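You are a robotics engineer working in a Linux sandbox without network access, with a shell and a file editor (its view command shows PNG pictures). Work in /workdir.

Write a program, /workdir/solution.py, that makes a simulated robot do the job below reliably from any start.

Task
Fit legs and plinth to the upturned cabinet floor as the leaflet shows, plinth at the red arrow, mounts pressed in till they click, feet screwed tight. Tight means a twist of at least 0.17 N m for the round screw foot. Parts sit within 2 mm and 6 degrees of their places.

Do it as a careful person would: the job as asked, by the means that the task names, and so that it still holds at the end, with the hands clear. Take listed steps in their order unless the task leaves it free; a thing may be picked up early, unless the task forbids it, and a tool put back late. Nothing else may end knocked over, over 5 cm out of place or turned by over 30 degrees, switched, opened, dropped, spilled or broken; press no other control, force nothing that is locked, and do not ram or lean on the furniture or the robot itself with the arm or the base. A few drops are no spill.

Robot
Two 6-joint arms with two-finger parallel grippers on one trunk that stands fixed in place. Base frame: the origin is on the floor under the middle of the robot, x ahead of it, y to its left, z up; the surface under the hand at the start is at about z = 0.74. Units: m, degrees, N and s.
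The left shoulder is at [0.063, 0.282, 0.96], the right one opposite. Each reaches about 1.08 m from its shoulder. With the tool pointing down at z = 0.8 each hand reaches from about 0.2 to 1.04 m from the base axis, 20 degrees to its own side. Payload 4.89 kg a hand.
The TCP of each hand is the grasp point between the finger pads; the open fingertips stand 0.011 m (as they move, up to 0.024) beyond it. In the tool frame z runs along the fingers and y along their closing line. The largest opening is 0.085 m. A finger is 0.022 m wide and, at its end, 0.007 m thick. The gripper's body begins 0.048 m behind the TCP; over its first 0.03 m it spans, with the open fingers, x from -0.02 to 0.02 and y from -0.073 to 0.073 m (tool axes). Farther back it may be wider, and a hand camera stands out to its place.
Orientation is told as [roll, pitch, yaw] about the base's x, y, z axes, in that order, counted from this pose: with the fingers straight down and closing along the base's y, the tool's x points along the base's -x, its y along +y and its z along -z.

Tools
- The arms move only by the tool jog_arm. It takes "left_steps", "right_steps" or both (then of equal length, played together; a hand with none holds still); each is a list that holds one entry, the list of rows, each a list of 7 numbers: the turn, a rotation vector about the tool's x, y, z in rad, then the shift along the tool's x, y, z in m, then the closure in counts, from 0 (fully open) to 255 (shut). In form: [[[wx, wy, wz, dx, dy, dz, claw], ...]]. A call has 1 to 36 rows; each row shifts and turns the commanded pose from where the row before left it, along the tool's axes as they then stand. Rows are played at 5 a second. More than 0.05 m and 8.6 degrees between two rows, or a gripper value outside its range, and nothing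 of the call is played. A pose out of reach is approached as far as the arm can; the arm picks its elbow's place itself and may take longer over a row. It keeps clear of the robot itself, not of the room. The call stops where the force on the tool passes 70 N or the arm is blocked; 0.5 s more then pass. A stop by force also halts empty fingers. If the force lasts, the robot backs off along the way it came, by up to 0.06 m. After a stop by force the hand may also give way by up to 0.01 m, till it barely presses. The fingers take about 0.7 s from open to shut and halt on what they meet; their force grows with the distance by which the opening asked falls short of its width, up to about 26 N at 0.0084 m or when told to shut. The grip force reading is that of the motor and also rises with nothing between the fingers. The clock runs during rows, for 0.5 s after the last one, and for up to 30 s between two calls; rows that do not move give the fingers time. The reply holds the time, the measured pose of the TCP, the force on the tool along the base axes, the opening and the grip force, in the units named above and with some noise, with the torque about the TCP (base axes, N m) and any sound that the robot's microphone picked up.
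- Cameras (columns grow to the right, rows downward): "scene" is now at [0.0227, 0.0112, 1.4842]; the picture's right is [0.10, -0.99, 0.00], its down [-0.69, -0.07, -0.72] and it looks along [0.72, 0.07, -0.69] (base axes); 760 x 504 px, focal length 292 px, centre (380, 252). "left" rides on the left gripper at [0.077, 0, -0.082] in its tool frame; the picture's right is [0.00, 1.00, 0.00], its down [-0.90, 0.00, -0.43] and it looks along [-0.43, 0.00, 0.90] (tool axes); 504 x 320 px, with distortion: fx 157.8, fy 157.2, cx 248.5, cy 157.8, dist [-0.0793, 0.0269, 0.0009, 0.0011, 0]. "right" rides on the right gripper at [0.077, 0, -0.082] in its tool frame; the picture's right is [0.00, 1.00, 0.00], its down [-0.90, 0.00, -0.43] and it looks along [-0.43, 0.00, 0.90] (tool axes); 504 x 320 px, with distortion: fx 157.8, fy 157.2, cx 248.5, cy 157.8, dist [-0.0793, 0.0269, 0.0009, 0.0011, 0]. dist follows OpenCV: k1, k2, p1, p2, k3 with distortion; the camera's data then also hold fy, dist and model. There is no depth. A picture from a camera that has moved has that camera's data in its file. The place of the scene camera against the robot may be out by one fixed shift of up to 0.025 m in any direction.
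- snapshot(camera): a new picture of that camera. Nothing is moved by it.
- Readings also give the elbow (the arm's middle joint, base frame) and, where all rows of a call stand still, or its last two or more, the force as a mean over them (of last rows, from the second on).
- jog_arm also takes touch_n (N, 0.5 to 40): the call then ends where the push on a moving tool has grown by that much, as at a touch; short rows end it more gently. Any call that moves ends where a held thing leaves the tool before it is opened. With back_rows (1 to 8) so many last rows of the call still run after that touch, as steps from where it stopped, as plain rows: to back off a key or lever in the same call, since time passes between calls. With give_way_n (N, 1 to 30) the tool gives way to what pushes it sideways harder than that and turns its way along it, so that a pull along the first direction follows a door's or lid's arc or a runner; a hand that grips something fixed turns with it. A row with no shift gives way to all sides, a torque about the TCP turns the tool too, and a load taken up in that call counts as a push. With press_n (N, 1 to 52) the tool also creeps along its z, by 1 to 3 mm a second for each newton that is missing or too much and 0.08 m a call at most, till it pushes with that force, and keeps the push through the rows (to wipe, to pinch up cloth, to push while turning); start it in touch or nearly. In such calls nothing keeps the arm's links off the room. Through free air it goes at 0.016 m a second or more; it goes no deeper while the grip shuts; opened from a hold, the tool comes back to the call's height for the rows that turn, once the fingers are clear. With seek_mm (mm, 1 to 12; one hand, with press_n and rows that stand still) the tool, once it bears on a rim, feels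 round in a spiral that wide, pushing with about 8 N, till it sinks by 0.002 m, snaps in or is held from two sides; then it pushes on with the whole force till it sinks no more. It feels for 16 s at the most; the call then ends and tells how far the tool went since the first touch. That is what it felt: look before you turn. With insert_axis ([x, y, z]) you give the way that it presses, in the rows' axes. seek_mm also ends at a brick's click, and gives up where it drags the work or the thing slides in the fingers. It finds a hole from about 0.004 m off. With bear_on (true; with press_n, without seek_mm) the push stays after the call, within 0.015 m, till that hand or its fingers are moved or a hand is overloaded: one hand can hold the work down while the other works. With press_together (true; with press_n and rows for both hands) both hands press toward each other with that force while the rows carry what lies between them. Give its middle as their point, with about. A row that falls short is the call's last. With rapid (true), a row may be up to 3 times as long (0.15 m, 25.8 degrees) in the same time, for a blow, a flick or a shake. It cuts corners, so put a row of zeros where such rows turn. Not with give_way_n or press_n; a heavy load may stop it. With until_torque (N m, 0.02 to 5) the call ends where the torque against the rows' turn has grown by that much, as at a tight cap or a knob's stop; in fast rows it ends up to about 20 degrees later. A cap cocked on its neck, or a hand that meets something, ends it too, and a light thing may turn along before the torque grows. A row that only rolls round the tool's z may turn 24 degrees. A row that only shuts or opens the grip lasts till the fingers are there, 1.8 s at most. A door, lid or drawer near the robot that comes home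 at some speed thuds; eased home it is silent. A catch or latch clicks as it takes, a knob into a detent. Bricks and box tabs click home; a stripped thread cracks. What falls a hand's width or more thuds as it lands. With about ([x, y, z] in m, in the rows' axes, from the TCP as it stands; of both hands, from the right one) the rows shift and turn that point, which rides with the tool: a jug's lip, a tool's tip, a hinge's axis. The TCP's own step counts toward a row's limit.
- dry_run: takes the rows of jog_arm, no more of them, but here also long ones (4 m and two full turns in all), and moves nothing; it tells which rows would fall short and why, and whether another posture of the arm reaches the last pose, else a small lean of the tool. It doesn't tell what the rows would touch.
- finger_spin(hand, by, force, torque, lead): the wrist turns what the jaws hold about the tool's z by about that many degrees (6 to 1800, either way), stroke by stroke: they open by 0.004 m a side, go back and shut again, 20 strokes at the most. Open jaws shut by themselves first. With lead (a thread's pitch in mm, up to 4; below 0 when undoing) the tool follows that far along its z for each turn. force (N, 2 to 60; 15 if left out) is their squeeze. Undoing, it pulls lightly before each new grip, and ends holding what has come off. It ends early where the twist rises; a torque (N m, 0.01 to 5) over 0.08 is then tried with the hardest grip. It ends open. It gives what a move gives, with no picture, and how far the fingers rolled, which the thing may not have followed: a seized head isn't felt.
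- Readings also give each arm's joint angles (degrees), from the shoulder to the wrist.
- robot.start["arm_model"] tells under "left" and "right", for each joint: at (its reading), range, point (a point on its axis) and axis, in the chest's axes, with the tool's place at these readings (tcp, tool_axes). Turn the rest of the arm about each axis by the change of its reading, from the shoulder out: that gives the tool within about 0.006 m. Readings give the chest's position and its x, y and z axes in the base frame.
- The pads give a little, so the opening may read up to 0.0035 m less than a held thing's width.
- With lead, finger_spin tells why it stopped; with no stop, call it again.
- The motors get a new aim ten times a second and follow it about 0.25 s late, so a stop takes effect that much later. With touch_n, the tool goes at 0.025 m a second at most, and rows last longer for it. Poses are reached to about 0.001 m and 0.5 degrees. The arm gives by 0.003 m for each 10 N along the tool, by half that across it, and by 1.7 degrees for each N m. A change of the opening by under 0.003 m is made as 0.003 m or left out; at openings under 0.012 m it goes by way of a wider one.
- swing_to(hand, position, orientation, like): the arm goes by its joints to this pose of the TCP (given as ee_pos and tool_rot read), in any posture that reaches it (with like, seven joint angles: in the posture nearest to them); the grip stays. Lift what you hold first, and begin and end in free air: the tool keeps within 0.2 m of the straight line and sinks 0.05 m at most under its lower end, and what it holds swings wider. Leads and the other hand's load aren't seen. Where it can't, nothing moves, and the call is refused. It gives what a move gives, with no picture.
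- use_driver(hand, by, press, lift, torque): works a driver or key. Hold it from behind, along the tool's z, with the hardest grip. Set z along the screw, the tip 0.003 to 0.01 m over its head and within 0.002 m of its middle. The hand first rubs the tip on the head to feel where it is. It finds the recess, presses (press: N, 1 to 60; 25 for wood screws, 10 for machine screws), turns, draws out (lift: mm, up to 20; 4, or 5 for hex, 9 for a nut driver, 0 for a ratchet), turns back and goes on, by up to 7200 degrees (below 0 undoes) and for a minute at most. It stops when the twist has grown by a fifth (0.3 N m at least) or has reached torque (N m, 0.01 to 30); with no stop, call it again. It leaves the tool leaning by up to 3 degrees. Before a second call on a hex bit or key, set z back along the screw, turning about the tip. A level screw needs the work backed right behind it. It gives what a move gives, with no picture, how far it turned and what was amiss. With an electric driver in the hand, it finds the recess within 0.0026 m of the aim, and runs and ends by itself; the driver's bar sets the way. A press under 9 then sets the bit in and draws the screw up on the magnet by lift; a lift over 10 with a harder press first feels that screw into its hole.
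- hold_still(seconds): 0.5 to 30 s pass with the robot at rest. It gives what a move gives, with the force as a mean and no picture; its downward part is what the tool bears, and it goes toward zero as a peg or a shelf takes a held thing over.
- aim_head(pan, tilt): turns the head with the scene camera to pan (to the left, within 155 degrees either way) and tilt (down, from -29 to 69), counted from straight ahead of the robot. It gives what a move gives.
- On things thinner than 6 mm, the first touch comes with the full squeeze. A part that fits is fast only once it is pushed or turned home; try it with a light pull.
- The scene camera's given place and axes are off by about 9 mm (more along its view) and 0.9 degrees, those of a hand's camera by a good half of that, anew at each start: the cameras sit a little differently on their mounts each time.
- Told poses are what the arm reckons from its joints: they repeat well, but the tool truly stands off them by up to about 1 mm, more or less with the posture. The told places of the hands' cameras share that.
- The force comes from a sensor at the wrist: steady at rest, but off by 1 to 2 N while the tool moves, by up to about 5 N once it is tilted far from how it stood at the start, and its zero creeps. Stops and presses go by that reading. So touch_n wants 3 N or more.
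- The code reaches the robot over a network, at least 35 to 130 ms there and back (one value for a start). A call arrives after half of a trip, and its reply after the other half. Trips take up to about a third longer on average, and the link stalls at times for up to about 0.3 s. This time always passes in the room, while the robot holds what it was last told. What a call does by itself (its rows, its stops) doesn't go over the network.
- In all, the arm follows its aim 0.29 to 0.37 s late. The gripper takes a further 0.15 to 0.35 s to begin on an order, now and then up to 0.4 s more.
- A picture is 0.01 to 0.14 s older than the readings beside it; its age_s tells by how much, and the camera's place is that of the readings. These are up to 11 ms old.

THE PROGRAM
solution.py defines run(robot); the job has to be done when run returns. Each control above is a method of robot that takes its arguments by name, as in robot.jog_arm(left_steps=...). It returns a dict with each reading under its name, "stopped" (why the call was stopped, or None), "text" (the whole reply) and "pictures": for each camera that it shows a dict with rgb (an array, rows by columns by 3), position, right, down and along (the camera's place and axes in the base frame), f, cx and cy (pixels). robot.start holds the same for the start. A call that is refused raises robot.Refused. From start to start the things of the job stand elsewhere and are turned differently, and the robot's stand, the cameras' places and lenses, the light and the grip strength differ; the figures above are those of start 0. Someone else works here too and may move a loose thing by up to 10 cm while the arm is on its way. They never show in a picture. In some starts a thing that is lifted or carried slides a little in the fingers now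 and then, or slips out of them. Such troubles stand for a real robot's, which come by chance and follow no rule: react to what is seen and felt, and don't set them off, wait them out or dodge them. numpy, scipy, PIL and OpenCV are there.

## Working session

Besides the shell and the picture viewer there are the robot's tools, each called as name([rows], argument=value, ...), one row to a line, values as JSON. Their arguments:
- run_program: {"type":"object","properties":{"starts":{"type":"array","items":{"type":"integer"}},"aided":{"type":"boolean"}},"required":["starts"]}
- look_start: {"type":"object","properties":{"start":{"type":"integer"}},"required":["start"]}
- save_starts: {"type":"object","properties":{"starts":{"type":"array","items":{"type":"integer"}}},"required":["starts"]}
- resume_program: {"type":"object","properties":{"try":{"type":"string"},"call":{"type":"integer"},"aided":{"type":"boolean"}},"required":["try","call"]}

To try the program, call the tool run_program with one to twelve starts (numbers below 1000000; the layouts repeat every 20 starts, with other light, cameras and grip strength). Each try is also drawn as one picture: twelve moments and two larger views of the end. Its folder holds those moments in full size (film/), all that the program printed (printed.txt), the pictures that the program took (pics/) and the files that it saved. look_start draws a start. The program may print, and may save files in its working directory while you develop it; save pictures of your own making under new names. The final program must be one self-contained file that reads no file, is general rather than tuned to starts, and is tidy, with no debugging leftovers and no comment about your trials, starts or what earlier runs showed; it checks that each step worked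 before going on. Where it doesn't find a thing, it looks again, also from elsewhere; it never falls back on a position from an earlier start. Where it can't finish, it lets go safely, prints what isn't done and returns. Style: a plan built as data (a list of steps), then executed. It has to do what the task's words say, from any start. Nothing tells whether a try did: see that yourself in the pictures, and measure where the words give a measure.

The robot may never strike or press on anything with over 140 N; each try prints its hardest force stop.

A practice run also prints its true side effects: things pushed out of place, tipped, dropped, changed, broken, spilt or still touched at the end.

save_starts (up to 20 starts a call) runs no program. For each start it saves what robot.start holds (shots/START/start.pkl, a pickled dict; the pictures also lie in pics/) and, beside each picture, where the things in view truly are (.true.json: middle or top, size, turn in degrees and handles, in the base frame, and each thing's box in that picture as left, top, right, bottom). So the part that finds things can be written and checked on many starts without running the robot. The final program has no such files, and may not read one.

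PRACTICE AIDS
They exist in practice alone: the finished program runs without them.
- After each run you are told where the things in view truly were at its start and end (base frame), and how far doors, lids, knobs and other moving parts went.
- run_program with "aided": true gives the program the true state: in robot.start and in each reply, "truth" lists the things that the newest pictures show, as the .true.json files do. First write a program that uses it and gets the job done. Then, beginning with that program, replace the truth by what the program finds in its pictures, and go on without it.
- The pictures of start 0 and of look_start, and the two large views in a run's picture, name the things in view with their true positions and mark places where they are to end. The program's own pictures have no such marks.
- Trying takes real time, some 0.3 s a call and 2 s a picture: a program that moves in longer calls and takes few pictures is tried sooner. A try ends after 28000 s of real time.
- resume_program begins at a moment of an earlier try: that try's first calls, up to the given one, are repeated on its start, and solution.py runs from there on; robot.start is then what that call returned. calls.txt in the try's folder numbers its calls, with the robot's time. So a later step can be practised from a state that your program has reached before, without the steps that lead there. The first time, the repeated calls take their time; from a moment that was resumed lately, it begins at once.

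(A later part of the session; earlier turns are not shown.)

run_program(starts=[130,131,133,134,135,136,137,138], aided=true)

```text
start 130: the program ran to its end; ended at 2851 s after 1543 calls; force stops 0; side effects: none; picture: runs/019_start130/film.png
truly, at the start (base frame, m): upturned cabinet floor middle [0.835, 0.03, 0.75], turned -90.0 degrees; square black leg middle [0.764, 0.244, 0.789], turned -46.0 degrees; square black leg middle [0.88, -0.153, 0.789], turned 108.0 degrees; square black leg middle [0.915, 0.39, 0.789], turned 1.0 degrees; square black leg middle [0.868, -0.233, 0.79], turned 125.0 degrees; orange plinth catch middle [0.677, 0.246, 0.755], turned 16.0 degrees; orange plinth catch middle [0.727, -0.203, 0.757], turned -88.0 degrees; green plinth middle [0.933, -0.285, 0.798], turned -88.0 degrees; silver plinth vent middle [0.94, 0.301, 0.774], turned -21.0 degrees; grey leg mount middle [0.72, 0.438, 0.768], turned -89.0 degrees; grey leg mount middle [0.722, 0.346, 0.768], turned -89.0 degrees; grey leg mount middle [0.733, -0.303, 0.768], turned -88.0 degrees; grey leg mount middle [0.762, -0.441, 0.763], turned 27.0 degrees; round screw foot middle [0.82, 0.499, 0.757], turned -121.0 degrees; round screw foot middle [0.792, 0.351, 0.767], turned 110.0 degrees; round screw foot middle [0.859, -0.318, 0.767], turned -65.0 degrees
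truly, at the end (base frame, m): upturned cabinet floor middle [0.832, 0.027, 0.75], turned -91.0 degrees; square black leg middle [0.752, -0.069, 0.808], turned -91.0 degrees; square black leg middle [0.756, 0.127, 0.808], turned 89.0 degrees; square black leg middle [0.926, 0.124, 0.808], turned -1.0 degrees; square black leg middle [0.922, -0.072, 0.808], turned 86.0 degrees; orange plinth catch middle [0.742, -0.069, 0.818], turned -91.0 degrees; orange plinth catch middle [0.747, 0.127, 0.818], turned -91.0 degrees; green plinth middle [0.711, 0.03, 0.809], turned -91.0 degrees; silver plinth vent middle [0.707, 0.03, 0.833], turned 89.0 degrees; grey leg mount middle [0.756, 0.127, 0.768], turned -91.0 degrees; grey leg mount middle [0.926, 0.124, 0.768], turned -91.0 degrees; grey leg mount middle [0.752, -0.069, 0.768], turned -91.0 degrees; grey leg mount middle [0.922, -0.072, 0.768], turned 88.0 degrees; round screw foot middle [0.922, -0.072, 0.843], turned 113.0 degrees; round screw foot middle [0.926, 0.124, 0.843], turned 166.0 degrees; round screw foot middle [0.752, -0.069, 0.843], turned 125.0 degrees
mount fitted
mount fitted
mount fitted
mount fitted
setback: the leg slipped out of the fingers
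leg fitted
leg fitted
leg fitted
leg fitted
catch fitted
catch fitted
foot fitted
foot fitted
foot fitted
setback: a mount has sprung out
foot fitted
setback: the plinth does not go in
plinth fitted
vent fitted

start 131: the program ran to its end; ended at 2168 s after 1220 calls; force stops 0; side effects: none; picture: runs/019_start131/film.png
truly, at the start (base frame, m): upturned cabinet floor middle [0.74, -0.064, 0.75], turned 179.0 degrees; square black leg middle [0.723, 0.163, 0.789], turned -83.0 degrees; square black leg middle [0.748, -0.266, 0.79], turned -85.0 degrees; square black leg middle [0.895, 0.469, 0.757], turned -8.0 degrees; square black leg middle [0.803, -0.36, 0.789], turned -13.0 degrees; orange plinth catch middle [0.629, 0.168, 0.754], turned 0.0 degrees; orange plinth catch middle [0.651, -0.305, 0.757], turned -85.0 degrees; green plinth middle [0.86, -0.377, 0.798], turned -85.0 degrees; silver plinth vent middle [0.91, 0.241, 0.774], turned -106.0 degrees; grey leg mount middle [0.633, 0.331, 0.762], turned -52.0 degrees; grey leg mount middle [0.717, 0.251, 0.767], turned 80.0 degrees; grey leg mount middle [0.643, -0.401, 0.768], turned 171.0 degrees; grey leg mount middle [0.669, -0.498, 0.768], turned -85.0 degrees; round screw foot middle [0.808, 0.315, 0.767], turned 71.0 degrees; round screw foot middle [0.826, 0.234, 0.767], turned 52.0 degrees; round screw foot middle [0.728, -0.414, 0.767], turned -59.0 degrees
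truly, at the end (base frame, m): upturned cabinet floor middle [0.74, -0.064, 0.75], turned 179.0 degrees; square black leg middle [0.64, -0.155, 0.808], turned -92.0 degrees; square black leg middle [0.839, 0.012, 0.808], turned -91.0 degrees; square black leg middle [0.837, -0.157, 0.808], turned -92.0 degrees; square black leg middle [0.643, 0.015, 0.808], turned -2.0 degrees; orange plinth catch middle [0.643, 0.025, 0.818], turned 178.0 degrees; orange plinth catch middle [0.839, 0.022, 0.818], turned 179.0 degrees; green plinth middle [0.742, 0.057, 0.809], turned 179.0 degrees; silver plinth vent middle [0.742, 0.062, 0.833], turned 179.0 degrees; grey leg mount middle [0.839, 0.013, 0.768], turned -1.0 degrees; grey leg mount middle [0.641, -0.155, 0.768], turned 179.0 degrees; grey leg mount middle [0.643, 0.015, 0.768], turned 179.0 degrees; grey leg mount middle [0.837, -0.157, 0.768], turned -1.0 degrees; round screw foot middle [0.64, -0.155, 0.843], turned -148.0 degrees; round screw foot middle [0.643, 0.015, 0.843], turned -147.0 degrees; round screw foot middle [0.839, 0.012, 0.843], turned -124.0 degrees
mount fitted
mount fitted
mount fitted
mount fitted
leg fitted
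leg fitted
leg fitted
leg fitted
catch fitted
catch fitted
foot fitted
foot fitted
foot fitted
foot fitted
setback: the plinth is caught in something
plinth fitted
vent fitted

start 133: the program ran to its end; ended at 2564 s after 1578 calls; force stops 0; side effects: none; picture: runs/019_start133/film.png
truly, at the start (base frame, m): upturned cabinet floor middle [0.69, 0.026, 0.75], turned -92.0 degrees; square black leg middle [0.683, 0.282, 0.79], turned 33.0 degrees; square black leg middle [0.656, -0.176, 0.79], turned -7.0 degrees; square black leg middle [0.925, 0.434, 0.757], turned -157.0 degrees; square black leg middle [0.688, -0.238, 0.79], turned -92.0 degrees; orange plinth catch middle [0.575, 0.25, 0.757], turned -90.0 degrees; orange plinth catch middle [0.59, -0.196, 0.757], turned -92.0 degrees; green plinth middle [0.788, -0.294, 0.798], turned -92.0 degrees; silver plinth vent middle [0.828, 0.315, 0.772], turned 176.0 degrees; grey leg mount middle [0.566, 0.488, 0.763], turned 19.0 degrees; grey leg mount middle [0.522, 0.343, 0.758], turned 86.0 degrees; grey leg mount middle [0.588, -0.296, 0.768], turned -92.0 degrees; grey leg mount middle [0.54, -0.443, 0.758], turned -31.0 degrees; round screw foot middle [0.672, 0.492, 0.762], turned -29.0 degrees; round screw foot middle [0.708, 0.361, 0.767], turned -132.0 degrees; round screw foot middle [0.685, -0.316, 0.768], turned -92.0 degrees
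truly, at the end (base frame, m): upturned cabinet floor middle [0.691, 0.026, 0.75], turned -92.0 degrees; square black leg middle [0.617, 0.127, 0.808], turned -4.0 degrees; square black leg middle [0.609, -0.069, 0.808], turned -3.0 degrees; square black leg middle [0.787, 0.12, 0.808], turned -4.0 degrees; square black leg middle [0.778, -0.076, 0.808], turned -94.0 degrees; orange plinth catch middle [0.599, -0.069, 0.818], turned -93.0 degrees; orange plinth catch middle [0.607, 0.127, 0.818], turned -93.0 degrees; green plinth middle [0.57, 0.03, 0.809], turned -92.0 degrees; silver plinth vent middle [0.565, 0.03, 0.833], turned -92.0 degrees; grey leg mount middle [0.787, 0.12, 0.768], turned 88.0 degrees; grey leg mount middle [0.778, -0.076, 0.768], turned 88.0 degrees; grey leg mount middle [0.617, 0.127, 0.768], turned -92.0 degrees; grey leg mount middle [0.609, -0.069, 0.768], turned -92.0 degrees; round screw foot middle [0.609, -0.069, 0.843], turned 52.0 degrees; round screw foot middle [0.787, 0.12, 0.843], turned 4.0 degrees; round screw foot middle [0.778, -0.076, 0.843], turned 83.0 degrees
mount fitted
mount fitted
setback: the mount does not go in
mount fitted
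mount fitted
setback: the leg does not go in
leg fitted
leg fitted
leg fitted
leg fitted
catch fitted
catch fitted
foot fitted
foot fitted
setback: the foot slipped out of the fingers
foot fitted
foot fitted
plinth fitted
setback: no vent is to be found
setback: the vent does not go in
vent fitted

start 134: the program ran to its end; ended at 2507 s after 1448 calls; force stops 0; side effects: none; picture: runs/019_start134/film.png
truly, at the start (base frame, m): upturned cabinet floor middle [0.668, 0.126, 0.75], turned -94.0 degrees; square black leg middle [0.681, 0.342, 0.79], turned -91.0 degrees; square black leg middle [0.687, -0.077, 0.79], turned -88.0 degrees; square black leg middle [0.753, 0.498, 0.789], turned 163.0 degrees; square black leg middle [0.689, -0.145, 0.79], turned -88.0 degrees; orange plinth catch middle [0.581, 0.349, 0.757], turned -91.0 degrees; orange plinth catch middle [0.588, -0.11, 0.757], turned -88.0 degrees; green plinth middle [0.793, -0.194, 0.798], turned -88.0 degrees; silver plinth vent middle [0.779, 0.397, 0.774], turned -91.0 degrees; grey leg mount middle [0.597, 0.583, 0.763], turned 144.0 degrees; grey leg mount middle [0.567, 0.48, 0.768], turned 75.0 degrees; grey leg mount middle [0.551, -0.211, 0.762], turned -38.0 degrees; grey leg mount middle [0.525, -0.304, 0.763], turned 109.0 degrees; round screw foot middle [0.683, 0.536, 0.768], turned -91.0 degrees; round screw foot middle [0.682, 0.442, 0.768], turned -91.0 degrees; round screw foot middle [0.691, -0.223, 0.768], turned -88.0 degrees
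truly, at the end (base frame, m): upturned cabinet floor middle [0.668, 0.128, 0.75], turned -94.0 degrees; square black leg middle [0.766, 0.22, 0.808], turned -95.0 degrees; square black leg middle [0.597, 0.231, 0.808], turned -95.0 degrees; square black leg middle [0.584, 0.036, 0.808], turned 176.0 degrees; square black leg middle [0.754, 0.025, 0.808], turned -95.0 degrees; orange plinth catch middle [0.575, 0.036, 0.818], turned -94.0 degrees; orange plinth catch middle [0.587, 0.231, 0.818], turned -94.0 degrees; green plinth middle [0.548, 0.136, 0.809], turned -93.0 degrees; silver plinth vent middle [0.543, 0.137, 0.833], turned -93.0 degrees; grey leg mount middle [0.766, 0.22, 0.768], turned 86.0 degrees; grey leg mount middle [0.596, 0.231, 0.768], turned 86.0 degrees; grey leg mount middle [0.584, 0.035, 0.768], turned -94.0 degrees; grey leg mount middle [0.754, 0.025, 0.768], turned -93.0 degrees; round screw foot middle [0.584, 0.036, 0.843], turned 45.0 degrees; round screw foot middle [0.766, 0.22, 0.843], turned 100.0 degrees; round screw foot middle [0.597, 0.231, 0.843], turned 127.0 degrees
mount fitted
mount fitted
mount fitted
mount fitted
leg fitted
leg fitted
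leg fitted
setback: the leg does not go in
leg fitted
catch fitted
catch fitted
setback: the foot is caught in something
setback: a mount has sprung out
foot fitted
foot fitted
foot fitted
foot fitted
setback: the plinth is caught in something
plinth fitted
vent fitted

start 135: the program ran to its end; ended at 2208 s after 1241 calls; force stops 0; side effects: none; picture: runs/019_start135/film.png
truly, at the start (base frame, m): upturned cabinet floor middle [0.685, 0.13, 0.75], turned -90.0 degrees; square black leg middle [0.622, 0.373, 0.789], turned -79.0 degrees; square black leg middle [0.699, -0.073, 0.79], turned -94.0 degrees; square black leg middle [0.771, 0.548, 0.79], turned -90.0 degrees; square black leg middle [0.695, -0.14, 0.79], turned -94.0 degrees; orange plinth catch middle [0.522, 0.349, 0.754], turned -108.0 degrees; orange plinth catch middle [0.597, -0.096, 0.757], turned -94.0 degrees; green plinth middle [0.794, -0.199, 0.798], turned -94.0 degrees; silver plinth vent middle [0.773, 0.4, 0.774], turned -90.0 degrees; grey leg mount middle [0.519, 0.531, 0.761], turned 67.0 degrees; grey leg mount middle [0.511, 0.425, 0.758], turned -48.0 degrees; grey leg mount middle [0.593, -0.196, 0.768], turned -94.0 degrees; grey leg mount middle [0.624, -0.289, 0.767], turned 103.0 degrees; round screw foot middle [0.826, 0.464, 0.758], turned 96.0 degrees; round screw foot middle [0.701, 0.409, 0.767], turned 101.0 degrees; round screw foot middle [0.69, -0.218, 0.768], turned -94.0 degrees
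truly, at the end (base frame, m): upturned cabinet floor middle [0.685, 0.131, 0.75], turned -90.0 degrees; square black leg middle [0.607, 0.228, 0.808], turned -90.0 degrees; square black leg middle [0.607, 0.032, 0.808], turned -91.0 degrees; square black leg middle [0.777, 0.229, 0.808], turned -91.0 degrees; square black leg middle [0.777, 0.032, 0.808], turned -91.0 degrees; orange plinth catch middle [0.597, 0.033, 0.818], turned -90.0 degrees; orange plinth catch middle [0.597, 0.228, 0.818], turned -90.0 degrees; green plinth middle [0.564, 0.131, 0.809], turned -90.0 degrees; silver plinth vent middle [0.559, 0.13, 0.833], turned 90.0 degrees; grey leg mount middle [0.777, 0.033, 0.768], turned 90.0 degrees; grey leg mount middle [0.777, 0.229, 0.768], turned -90.0 degrees; grey leg mount middle [0.607, 0.032, 0.768], turned -90.0 degrees; grey leg mount middle [0.607, 0.228, 0.768], turned 90.0 degrees; round screw foot middle [0.777, 0.229, 0.843], turned -89.0 degrees; round screw foot middle [0.777, 0.032, 0.843], turned -98.0 degrees; round screw foot middle [0.607, 0.228, 0.843], turned 102.0 degrees
mount fitted
mount fitted
mount fitted
mount fitted
leg fitted
leg fitted
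leg fitted
leg fitted
catch fitted
catch fitted
foot fitted
foot fitted
foot fitted
foot fitted
plinth fitted
setback: the vent does not go in
vent fitted

start 136: the program ran to its end; ended at 2479 s after 1429 calls; force stops 0; side effects: none; picture: runs/019_start136/film.png
truly, at the start (base frame, m): upturned cabinet floor middle [0.785, -0.02, 0.75], turned -90.0 degrees; square black leg middle [0.825, 0.219, 0.789], turned -120.0 degrees; square black leg middle [0.752, -0.221, 0.79], turned -93.0 degrees; square black leg middle [0.845, 0.348, 0.789], turned -132.0 degrees; square black leg middle [0.748, -0.289, 0.79], turned -93.0 degrees; orange plinth catch middle [0.675, 0.2, 0.757], turned -90.0 degrees; orange plinth catch middle [0.65, -0.245, 0.757], turned -93.0 degrees; green plinth middle [0.848, -0.327, 0.798], turned -93.0 degrees; silver plinth vent middle [0.961, 0.294, 0.751], turned 96.0 degrees; grey leg mount middle [0.637, 0.411, 0.762], turned -44.0 degrees; grey leg mount middle [0.677, 0.298, 0.768], turned -90.0 degrees; grey leg mount middle [0.647, -0.345, 0.768], turned -93.0 degrees; grey leg mount middle [0.68, -0.429, 0.767], turned 90.0 degrees; round screw foot middle [0.747, 0.416, 0.767], turned -50.0 degrees; round screw foot middle [0.776, 0.326, 0.767], turned -79.0 degrees; round screw foot middle [0.771, -0.366, 0.768], turned -81.0 degrees
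truly, at the end (base frame, m): upturned cabinet floor middle [0.786, -0.02, 0.75], turned -90.0 degrees; square black leg middle [0.708, 0.078, 0.808], turned -91.0 degrees; square black leg middle [0.708, -0.118, 0.808], turned -91.0 degrees; square black leg middle [0.878, 0.078, 0.808], turned 178.0 degrees; square black leg middle [0.878, -0.118, 0.808], turned -91.0 degrees; orange plinth catch middle [0.699, -0.117, 0.818], turned -90.0 degrees; orange plinth catch middle [0.698, 0.078, 0.818], turned -91.0 degrees; green plinth middle [0.664, -0.02, 0.809], turned -90.0 degrees; silver plinth vent middle [0.66, -0.02, 0.833], turned -90.0 degrees; grey leg mount middle [0.708, 0.078, 0.768], turned -90.0 degrees; grey leg mount middle [0.878, 0.078, 0.768], turned -90.0 degrees; grey leg mount middle [0.878, -0.118, 0.768], turned -90.0 degrees; grey leg mount middle [0.708, -0.118, 0.768], turned 90.0 degrees; round screw foot middle [0.878, 0.078, 0.843], turned -107.0 degrees; round screw foot middle [0.708, -0.118, 0.843], turned 132.0 degrees; round screw foot middle [0.878, -0.118, 0.843], turned 116.0 degrees
mount fitted
mount fitted
mount fitted
mount fitted
leg fitted
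leg fitted
leg fitted
setback: the leg slipped out of the fingers
leg fitted
setback: the catch slipped out of the fingers
catch fitted
setback: the catch slipped out of the fingers
setback: the fingers did not get round the part
catch fitted
foot fitted
foot fitted
foot fitted
foot fitted
plinth fitted
vent fitted

start 137: the program ran to its end; ended at 2520 s after 1656 calls; force stops 0; side effects: none; picture: runs/019_start137/film.png
truly, at the start (base frame, m): upturned cabinet floor middle [0.768, 0.02, 0.75], turned -86.0 degrees; square black leg middle [0.813, 0.272, 0.789], turned -92.0 degrees; square black leg middle [0.773, -0.178, 0.79], turned -92.0 degrees; square black leg middle [1.02, 0.392, 0.757], turned -48.0 degrees; square black leg middle [0.771, -0.246, 0.79], turned -92.0 degrees; orange plinth catch middle [0.755, 0.296, 0.757], turned 175.0 degrees; orange plinth catch middle [0.672, -0.204, 0.757], turned -92.0 degrees; green plinth middle [0.872, -0.301, 0.798], turned -92.0 degrees; silver plinth vent middle [0.873, 0.3, 0.774], turned -90.0 degrees; grey leg mount middle [0.714, 0.477, 0.763], turned 89.0 degrees; grey leg mount middle [0.623, 0.334, 0.758], turned -91.0 degrees; grey leg mount middle [0.671, -0.304, 0.768], turned -92.0 degrees; grey leg mount middle [0.667, -0.398, 0.768], turned -92.0 degrees; round screw foot middle [0.803, 0.438, 0.767], turned 5.0 degrees; round screw foot middle [0.9, 0.438, 0.767], turned -130.0 degrees; round screw foot middle [0.768, -0.323, 0.768], turned -92.0 degrees
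truly, at the end (base frame, m): upturned cabinet floor middle [0.768, 0.02, 0.75], turned -86.0 degrees; square black leg middle [0.813, 0.272, 0.789], turned -92.0 degrees; square black leg middle [0.773, -0.178, 0.79], turned -92.0 degrees; square black leg middle [1.02, 0.392, 0.757], turned -48.0 degrees; square black leg middle [0.771, -0.246, 0.79], turned -92.0 degrees; orange plinth catch middle [0.755, 0.296, 0.757], turned 175.0 degrees; orange plinth catch middle [0.672, -0.204, 0.757], turned -92.0 degrees; green plinth middle [0.872, -0.303, 0.798], turned -92.0 degrees; silver plinth vent middle [0.873, 0.3, 0.774], turned -90.0 degrees; grey leg mount middle [0.691, -0.039, 0.784], turned 172.0 degrees; grey leg mount middle [0.853, 0.124, 0.768], turned -85.0 degrees; grey leg mount middle [0.684, 0.112, 0.768], turned -85.0 degrees; grey leg mount middle [0.697, -0.083, 0.768], turned -86.0 degrees; round screw foot middle [0.803, 0.438, 0.767], turned 5.0 degrees; round screw foot middle [0.9, 0.438, 0.767], turned -130.0 degrees; round screw foot middle [0.768, -0.323, 0.768], turned -92.0 degrees
setback: the mount slipped out of the fingers
setback: the arm did not get to its place
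setback: the arm did not get to its place
setback: the arm did not get to its place
setback: the arm did not get to its place
setback: the arm did not get to its place
mount fitted
mount fitted
setback: the mount slipped out of the fingers
setback: the arm did not get to its place
setback: the arm did not get to its place
setback: the arm did not get to its place
setback: the arm did not get to its place
setback: the arm did not get to its place
setback: the arm did not get to its place
setback: the mount slipped out of the fingers
setback: the mount slipped out of the fingers
mount fitted
setback: the mount cannot be got at
setback: the mount cannot be got at
setback: the fingers did not get round the part
setback: the mount cannot be got at
setback: the mount cannot be got at
setback: the mount cannot be got at
setback: the mount cannot be got at
setback: the mount cannot be got at
setback: the mount cannot be got at
setback: the mount cannot be got at
setback: the mount cannot be got at
setback: the mount cannot be got at
setback: the mount cannot be got at
setback: the mount cannot be got at
stopped: too many setbacks; not fitted: 1 x mount, 4 x leg, 2 x catch, 4 x foot, 1 x plinth, 1 x vent

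start 138: the program ran to its end; ended at 2563 s after 1417 calls; force stops 0; side effects: none; picture: runs/019_start138/film.png
truly, at the start (base frame, m): upturned cabinet floor middle [0.67, -0.072, 0.75], turned -93.0 degrees; square black leg middle [0.714, 0.153, 0.79], turned -70.0 degrees; square black leg middle [0.689, -0.268, 0.79], turned -91.0 degrees; square black leg middle [0.834, 0.318, 0.78], turned -50.0 degrees; square black leg middle [0.688, -0.336, 0.79], turned -91.0 degrees; orange plinth catch middle [0.556, 0.179, 0.757], turned -72.0 degrees; orange plinth catch middle [0.589, -0.297, 0.757], turned -91.0 degrees; green plinth middle [0.753, -0.398, 0.798], turned 86.0 degrees; silver plinth vent middle [0.773, 0.2, 0.774], turned -90.0 degrees; grey leg mount middle [0.577, 0.34, 0.768], turned -90.0 degrees; grey leg mount middle [0.577, 0.248, 0.768], turned -90.0 degrees; grey leg mount middle [0.569, -0.367, 0.767], turned 57.0 degrees; grey leg mount middle [0.552, -0.526, 0.762], turned -122.0 degrees; round screw foot middle [0.704, 0.356, 0.767], turned 151.0 degrees; round screw foot middle [0.648, 0.264, 0.768], turned 34.0 degrees; round screw foot middle [0.687, -0.414, 0.768], turned -91.0 degrees
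truly, at the end (base frame, m): upturned cabinet floor middle [0.669, -0.071, 0.75], turned -93.0 degrees; square black leg middle [0.766, 0.022, 0.808], turned -95.0 degrees; square black leg middle [0.586, -0.166, 0.808], turned -93.0 degrees; square black leg middle [0.596, 0.031, 0.808], turned -93.0 degrees; square black leg middle [0.756, -0.174, 0.808], turned -95.0 degrees; orange plinth catch middle [0.576, -0.165, 0.818], turned -93.0 degrees; orange plinth catch middle [0.585, 0.031, 0.818], turned -93.0 degrees; green plinth middle [0.547, -0.064, 0.809], turned -93.0 degrees; silver plinth vent middle [0.543, -0.065, 0.833], turned -93.0 degrees; grey leg mount middle [0.756, -0.174, 0.768], turned 87.0 degrees; grey leg mount middle [0.766, 0.022, 0.768], turned -94.0 degrees; grey leg mount middle [0.596, 0.03, 0.768], turned 87.0 degrees; grey leg mount middle [0.587, -0.165, 0.768], turned -93.0 degrees; round screw foot middle [0.586, -0.166, 0.843], turned -89.0 degrees; round screw foot middle [0.766, 0.022, 0.843], turned -163.0 degrees; round screw foot middle [0.756, -0.174, 0.843], turned 83.0 degrees
mount fitted
mount fitted
mount fitted
mount fitted
leg fitted
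leg fitted
leg fitted
leg fitted
catch fitted
catch fitted
setback: the foot is caught in something
foot fitted
setback: the foot is no longer where it was
foot fitted
foot fitted
foot fitted
plinth fitted
vent fitted
```

```bash
cd /workdir; cat dev/ctx.sh; cut -c1-260 runs/019_start137/log.txt | head -120
```

```text
#!/bin/bash
# ctx.sh RUN FROM TO : compact log of calls FROM..TO
awk -v a=$2 -v b=$3 '$1>=a && $1<=b' runs/$1/log.txt | sed -E "s/>> ([a-z_]+) \{[^}]*\}/>> \1/; s/ +/ /g; s/\[ /[/g; s/the (left|right) tool went since the first touch//; s/; the commanded pose.*//; s/ bias \[[^]]*\]//" | cut -c1-${4:-230}
  72   82.5    update [('vent', 0.35, 875, 298), ('mount', 0.61, 624, 332), ('mount', 0.56, 716, 475), ('mount', 0.52, 669, -399), ('mount', 0.52, 672, -305), ('foot', 0.48, 766, -410), ('leg', 0.47, 775, -178), ('leg', 0.47, 814, 270), ('catch', 0.45, 755, 29
  72   82.5  stock [769.9  18.8 760. ] [  0.    0.  -86.1] [(array([ 0. ,  0. , -0.5]), array([-3.9,  3.5,  4.4])), (array([-1.6,  1.1,  0.2]), array([-1.9,  2.4,  8.3]))] [(0.46, '[975.6   9.2 743.7] [-0.1  0.2  6.7]'), (0.54, '[776.8 338.3 749.3] [ 0.2 -0.1 
  72   82.5  FIT mount 4 setbacks 0
  72   82.5      choose right [ 672.8 -305.3  761.8] [  0.6   0.5 -92.2] 0.52 (-98, -78, 1.2)
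  81  123.3      inspect 0.60 [ 672.4 -305.3  761.4] [ -0.7  -0.3 -92.1] moved 0.5 err [ 1.5 -1.3 -0.1] tilt 0.8/0 yaw -92/-92.0
  81  123.3      grasp [ 0.   0.  28.3] [  0.   0. -90.] tool [ 672.7 -305.2  789.7] [-0.3  0.7 -2.1] gap 54
  88  131.6      take, last match 0.54 err [ 1.4 -1.2 -0.2] tilt 0.9/0 yaw -92/-92.0
  95  141.4      took [-0.  0.  0.] [-0.2 -0.2 -0.1] F [ 0.3 -0.4  0.5] T [0.1  0.04 0.  ] gap 41.5 want 42.8
  97  144.9    load mount 0.90
 111  165.1      gauge 0.29 [-0.1  0.4 -0.7] [1.8 0.5 0.6] bias [-2.6 -0.2  0.2] gap 41.5 z 913 err [ 0.2 -0.5  0.3] tilt 51.5/50 yaw 89/90.0
 112  171.4        >> jog_arm {} ['heard: thud', 'stopped in row 27 (right hand): the held thing left the tool; the commanded pose is now the measured one']
 113  173.5        !! travel the mount slipped out of the fingers
 113  173.5  RECOVER
 132  196.4    follow True 5 0.73 [-0. -0.  0.] [0.  0.  0.4]
 132  196.4    SEARCH
 146  215.4      update [('vent', 0.35, 875, 298), ('mount', 0.61, 624, 332), ('mount', 0.56, 716, 475), ('mount', 0.52, 669, -399), ('foot', 0.48, 766, -410), ('leg', 0.47, 775, -178), ('leg', 0.47, 814, 270), ('catch', 0.45, 755, 294), ('leg', 0.44, 771, -24
 146  215.4  FIT mount 4 setbacks 1
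 146  215.4      choose right [ 669.7 -399.7  761.7] [-0.   0.4 87.3] 0.52 (-98, -78, 1.2)
 154  232.8      inspect 0.50 [ 668.9 -399.3  761.4] [ 0.9  0.4 88.2] moved 0.8 err [ 2.  -1.2 -0.1] tilt 1.0/0 yaw 88/-92.0
 154  232.8      grasp [ 0.   1.6 28.2] [  0.  -7. -90.] tool [ 667.8 -399.   789.5] [-0.4 -6.1 -1.7] gap 54
 159  238.6      take, last match 0.44 err [ 2.  -1.2 -0.1] tilt 1.1/0 yaw 88/-92.0
 165  247.1      took [ 0.   0.7 -0.3] [-0.5 -0.   0.1] F [-0.3 -0.6  0.8] T [ 0.12 -0.02 -0.01] gap 41.5 want 42.8
 167  250.7    load mount 0.80
 183  274.9      gauge 0.39 [-0.3  0.5 -0.2] [ 0.3  0.7 -0.5] bias [ 0.4  0.1 -0.1] gap 41.5 z 916 err [ 0.3 -0.2  0.3] tilt 50.8/50 yaw -109/70.0
 189  285.6    seat 0.53 floor [0.3 0.4 0. ] 0.0 host [-0.  0.  0.] 0.0 tool right [682.6 110.2 852.6] [ 0.5 -7.9  3.7] err [0.2 0.1 0.4] tilt 0.3/2 yaw 94/-86.0
 191  288.7      !! insert the arm did not get to its place
 191  288.7  RECOVER
 194  292.8    push [ 0.  0. 30.] 15 short 0.0 F [-0.2 -0.3  0.3] T [ 0.04 -0.04 -0.04] gap 41.5 [ 0.3 -0.1 77.5] [ 0.3 -0.1 -0.1]
 214  322.6    follow True 5 0.79 [-0.4 -0.4  0. ] [ 0.   0.  -0.5]
 214  322.6  FIT mount 4 setbacks 2
 232  352.9      gauge 0.45 [0.  0.  0.2] [ 0.5 -1.2  0.5] bias [ 1.3 -0.1 -0.5] gap 41.5 z 909 err [-0.   0.2 -0.6] tilt 61.3/61 yaw -90/89.0
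 236  362.2    seat 0.54 floor [-0.3  0.1  0. ] 0.5 host [-0. -0.  0.] 0.0 tool right [683.  109.8 850.2] [ 0.9 -6.   4.1] err [-0.1  0.9  3.7] tilt 0.5/1 yaw 94/-86.0
 237  363.8      !! insert the arm did not get to its place
 237  363.8  RECOVER
 240  368.0    push [ 0.  0. 30.] 15 short 0.0 F [-0.1  0.   0.1] T [ 0.03  0.02 -0.02] gap 41.5 [-0.7  0.  81.7] [ 0.1 -0.1 -0.2]
 258  395.3    follow True 5 0.79 [-0.3 -0.8  0. ] [ 0.   0.  -0.5]
 258  395.3    PUT_DOWN
 264  413.5      push [  -0.   -0. -130.] 5 short 18.4 F [ 0.1 -0.2  1.5] T [0.03 0.   0.  ] gap 41.5 [-371.6   26.7    4.1] [ 6.6  0.5 40.7]
 266  416.7    SEARCH
 279  430.8      update [('vent', 0.35, 875, 298), ('mount', 0.61, 624, 332), ('mount', 0.56, 716, 475), ('foot', 0.48, 766, -410), ('leg', 0.47, 775, -178), ('leg', 0.47, 814, 270), ('catch', 0.45, 755, 294), ('leg', 0.44, 771, -246), ('catch', 0.43, 673, -20
 279  430.8  FIT mount 4 setbacks 3
 279  430.8      choose left [624.5 332.3 752.2] [ 0.3  0.9 89. ] 0.61 (-98, -78, 1.2)
 289  449.6      inspect 0.56 [624.7 332.4 752.2] [ 0.6  0.7 88.7] moved 0.2 err [ 1.7 -1.5  0.7] tilt 1.0/0 yaw 89/-91.0
 289  449.6      grasp [ 0.   1.6 28.2] [  0.  -7. -90.] tool [623.4 332.8 780.3] [-0.7 -6.4 -1.2] gap 54
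 296  457.6      take, last match 0.38 err [ 1.8 -1.6  0.6] tilt 1.1/0 yaw 89/-91.0
 302  466.1      took [-0.1  0.6  0.3] [ 0.1  0.  -0.1] F [0.4 0.  0. ] T [0.03 0.08 0.  ] gap 41.5 want 42.8
 303  468.6      push [ 0.  0. 40.] 15 short 0.0 F [ 0.4  0.  -1.1] T [-0.01  0.05 -0.03] gap 41.5 [225.3  42.5  30.2] [ 0.8  0.8 -5.6]
 304  469.7    load mount 1.40
 318  489.9      gauge 0.39 [ 1.9 -0.6 -2. ] [-1.3 -6.6 -0.8] bias [ 1.5 -0.6 -1.5] gap 41.5 z 912 err [0.  1.3 0.1] tilt 61.4/61 yaw -89/89.0
 322  499.7    seat 0.64 floor [ 0.2 -0.9  0. ] -0.0 host [ 0. -0.  0.] -0.0 tool left [688.7 113.  849. ] [-1.6 -0.6  3. ] err [ 0.  -0.2  0.8] tilt 0.4/1 yaw 94/-87.0
 323  501.5      !! insert the arm did not get to its place
 323  501.5  RECOVER
 325  504.8    push [ 0.  0. 30.] 15 short 0.0 F [ 0.2  0.2 -0.9] T [-0.03  0.02 -0.03] gap 41.5 [ 0.3  0.3 79.1] [-0.2  0.3  0.1]
 344  532.8    follow True 5 0.74 [-0.6  0.8  0. ] [0.  0.  0.5]
 344  532.8  FIT mount 4 setbacks 4
 362  561.2      gauge 0.41 [-0.4  0.1  0.4] [0.6 0.1 0.4] bias [ 2.1 -1.4  0. ] gap 41.5 z 914 err [-0.4  0.9  0.4] tilt 40.6/40 yaw -89/90.0
 366  570.5    seat 0.66 floor [0.9 0.7 0. ] -0.5 host [0. 0. 0.] -0.0 tool left [685.8 111.8 848.6] [-0.3 -0.4  3.7] err [ 0.4 -0.9 -0. ] tilt 0.5/0 yaw 94/-86.0
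 367  572.3      !! insert the arm did not get to its place
 367  572.3  RECOVER
 369  575.5    push [ 0.  0. 30.] 15 short 0.0 F [ 0.6  0.3 -0.7] T [0.   0.07 0.  ] gap 41.5 [ 0.2  0.8 78.6] [-0.2 -0.   0.4]
 392  606.0    follow True 5 0.71 [-0.2  0.   0. ] [0.  0.  0.5]
 392  606.0  FIT mount 4 setbacks 5
 410  633.5      gauge 0.37 [ 1.1 -0.2  9.1] [-0.   1.6 -0.4] bias [ 1.6 -1.2  0.3] gap 41.5 z 913 err [-3.9  2.5  2. ] tilt 50.9/51 yaw -88/91.0
 414  643.1    seat 0.62 floor [1.4 0.4 0. ] -0.5 host [0. 0. 0.] -0.0 tool left [687.1 111.8 858. ] [-0.9 -1.9  3.2] err [ 3.5 -0.5  8.2] tilt 0.3/5 yaw 94/-87.0
 415  644.5      !! insert the arm did not get to its place
 415  644.5  RECOVER
 417  647.6    push [ 0.  0. 30.] 15 short 0.0 F [-0.1  0.6 -0.7] T [-0.07 -0.01  0.  ] gap 41.5 [-0.3  2.  86.8] [0.2 0.2 0.3]
 436  676.1    follow True 5 0.73 [-0.5  0.3  0. ] [0.  0.  0.5]
 436  676.1    PUT_DOWN
 440  692.4      push [  -0.   -0. -130.] 5 short 22.4 F [0.7 0.6 1.4] T [-0.1   0.08 -0.02] gap 41.5 [182.4 -15.4   8.3] [ 2.1 -0.8 86.9]
 442  695.6    SEARCH
 455  712.9      update [('vent', 0.35, 875, 298), ('mount', 0.56, 716, 475), ('foot', 0.48, 766, -410), ('leg', 0.47, 775, -178), ('leg', 0.47, 814, 270), ('catch', 0.45, 755, 294), ('leg', 0.44, 771, -246), ('catch', 0.43, 673, -205), ('plinth', 0.43, 872, -
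 455  712.9  FIT mount 4 setbacks 6
 455  712.9      choose right [ 686.7 -262.4  760.7] [ -5.8  -0.1 -44.9] 0.55 (98, -78, 1.2)
 463  729.7      inspect 0.50 [ 686.2 -262.6  761.4] [ -6.9  -0.1 -44.5] moved 0.8 err [ 0.7 -1.  -0.2] tilt 6.9/5 yaw -45/-45.0
 463  729.7      grasp [ 0.   0.  28.3] [  0.   0. -60.] tool [ 688.5 -260.1  789.4] [ 3.4  6.  75.6] gap 54
 468  737.6      take, last match 0.42 err [ 0.6 -1.1 -0.1] tilt 6.8/5 yaw -44/-45.0
 474  746.1      took [-0.5  0.7 -0.1] [ 0.2 -0.3 -0.1] F [ 0.6 -0.2  0.9] T [ 0.05  0.07 -0.01] gap 41.5 want 42.8
 475  748.6      push [ 0.  0. 40.] 15 short 0.0 F [ 0.7 -0.2  0.2] T [ 0.06  0.1  -0.05] gap 41.5 [-372.9   23.9   40.2] [  -6.4   -0.3 -138.1]
 476  749.6    load mount 0.40
 490  770.9      gauge 0.46 [-0.1  0.7  0.7] [0.4 0.1 0.3] bias [0.1 0.1 0.3] gap 41.5 z 912 err [-0.3  0.2 -0.6] tilt 60.4/60 yaw 61/61.0
 494  780.7    seat 0.77 floor [-0.8  0.5  0. ] 0.0 host [-0.  0.  0.] 0.0 tool right [699.1 -85.8 851.9] [ 0.3 -0.2 34.5] err [ 0.2  1.  -0.4] tilt 0.1/1 yaw -86/-86.0
 499  788.4      push [ -0.   -0.  -25.3] 8 short 17.9 F [0.6 0.8 1. ] T [0.09 0.02 0.  ] gap 41.5 [-0.3 -0.3  8.5] [-0.3  0.  -0. ]
 500  791.1      >> jog_arm {'press_n': 9, 'seek_mm': 5, 'insert_axis': [-0.0017453283658983082, -0.01047176816681055, 0.9999436463623116]} ['the right tool went since the first touch: [0.0001, 0.0006, -0.008]', 'stopped in row 2 (right hand): it sank and bear
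 501  794.9        >> jog_arm {'touch_n': 38} ['heard: snap']
 501  794.9      push [ -0.  -0. -31.] 38 short 29.3 F [-1.9 -0.8  3.9] T [ 0.08 -0.1  -0.07] gap 41.5 [-1.1  0.3 -1.3] [ 0.2 -0.2 -0.3]
 501  794.9    inserted
 503  798.9  FIT mount 3 setbacks 0
 503  798.9      choose left [690.4 287.2 760.8] [-0.1 -0.5 -0.4] 0.59 (-98, 92, 1.2)
 513  815.2      inspect 0.59 [689.8 287.2 761.4] [-0.5  0.4 -0.2] moved 0.8 err [ 1.9 -1.8  0.9] tilt 0.7/0 yaw -0/0.0
 513  815.2      grasp [ 0.   0.  28.3] [  0.   0. -90.] tool [690.  287.4 789.7] [ 0.4  0.5 89.8] gap 54
 518  821.7      take, last match 0.58 err [ 1.8 -1.8  0.8] tilt 0.7/0 yaw -0/0.0
 524  830.4      took [0.4 0.4 0.1] [ 0.1 -0.   0. ] F [-0.4 -0.1  0. ] T [ 0.02 -0.08  0.01] gap 41.5 want 42.8
 526  833.9    load mount 0.30
 543  862.4      gauge 0.46 [-1.6  1.   2.2] [-0.2 -0.2 -2.1] bias [-0.8 -0.7 -0. ] gap 41.5 z 912 err [ 0.3 -0.8 -2. ] tilt 49.8/50 yaw -87/-90.0
 548  869.5    seat 0.85 floor [ 1.8 -1.2  0. ] -0.5 host [ 0. -0.  0.] -0.0 tool left [852.3 122.8 851.5] [0.  0.3 2.3] err [-0.2  0.9 -2. ] tilt 0.2/0 yaw -86/-88.0
 553  877.3      push [ -0.   -0.  -25.5] 8 short 18.8 F [0.2 0.9 0.9] T [-0.12  0.    0.  ] gap 41.5 [1.1 0.1 9.2] [-0.  -0.   0.3]
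 554  887.0      >> jog_arm {'press_n': 9, 'seek_mm': 5, 'insert_axis': [-0.0034906514152237287, 0.0034906301489807806, 0.9999878153526974]} ['the left tool went since the first touch: [-0.002, 0.003, -0.0097]', 'stopped in row 2 (left hand): it sank and bears
 555  891.0        >> jog_arm {'touch_n': 38} ['heard: snap']
 555  891.0      push [ -0.   -0.  -29.9] 38 short 28.2 F [-3.7  0.6  2.2] T [ 0.08 -0.21 -0.04] gap 41.5 [-2.4 -1.6 -2.4] [-0.2  0.3  2.8]
 555  891.0    inserted
 557  895.1  FIT mount 2 setbacks 0
 557  895.1      choose left [717.8 474.5 756.8] [-14.4  13.5  88.8] 0.56 (-98, -78, 1.2)
 564  905.6      inspect 0.54 [718.3 473.9 757.3] [-15.2  15.1  88.8] moved 0.7 err [ 2.6 -1.4  0.4] tilt 21.3/20 yaw 89/89.0
 564  905.6      grasp [ 0.  -1.6 28.2] [  0.   7. -90.] tool [712.6 481.2 784. ] [-15.3  -7.9   1. ] gap 54
 570  913.9      take, last match 0.48 err [ 2.4 -1.3  0.5] tilt 20.9/20 yaw 89/89.0
 576  922.2      took [ 0.1  0.7 -0.8] [ 0.4 -0.3  0.1] F [0.7 0.5 0.8] T [-0.05  0.13 -0.03] gap 41.5 want 42.8
 578  925.7    load mount 0.80
 579  931.7          >> jog_arm {} ['stopped in row 24 (left hand): the held thing left the tool; the commanded pose is now the measured one']
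 580  933.8          !! travel the mount slipped out of the fingers
 580  933.8  RECOVER
 598  955.3    follow True 5 0.73 [ 0.2 -0.1  0. ] [0.  0.  0.1]
 598  955.3    SEARCH
 612  974.4      update [('vent', 0.35, 875, 298), ('foot', 0.48, 766, -410), ('leg', 0.47, 775, -178), ('leg', 0.47, 814, 270), ('catch', 0.45, 755, 294), ('leg', 0.44, 771, -246), ('catch', 0.43, 673, -205), ('plinth', 0.43, 872, -301), ('foot', 0.42, 768, -
 612  974.4  FIT mount 2 setbacks 1
 612  974.4      choose right [ 772.  -130.1  787.6] [-165.5   64.1   93. ] 0.47 (-98, -78, 1.2)
 619  988.5      inspect 0.43 [ 771.6 -130.2  788.2] [-164.5   63.8   93.8] moved 0.7 err [ 1.2 -0.9  1.4] tilt 115.2/114 yaw 94/-88.0
 619  988.5      grasp [11.1  0.  -4.4] [180.  60. 180.] tool [ 772.8 -131.2  800. ] [ 6.8  4.6 80.4] gap 57
 623  996.8      take, last match 0.59 err [ 1.2 -1.   1.2] tilt 115.3/114 yaw 94/-88.0
 629 1005.3      took [-0.4 -0.4  0.4] [ 0.  -0.  -0.3] F [-0.1 -0.6  0.8] T [ 0.13 -0.03  0.  ] gap 46.0 want 45.8
```

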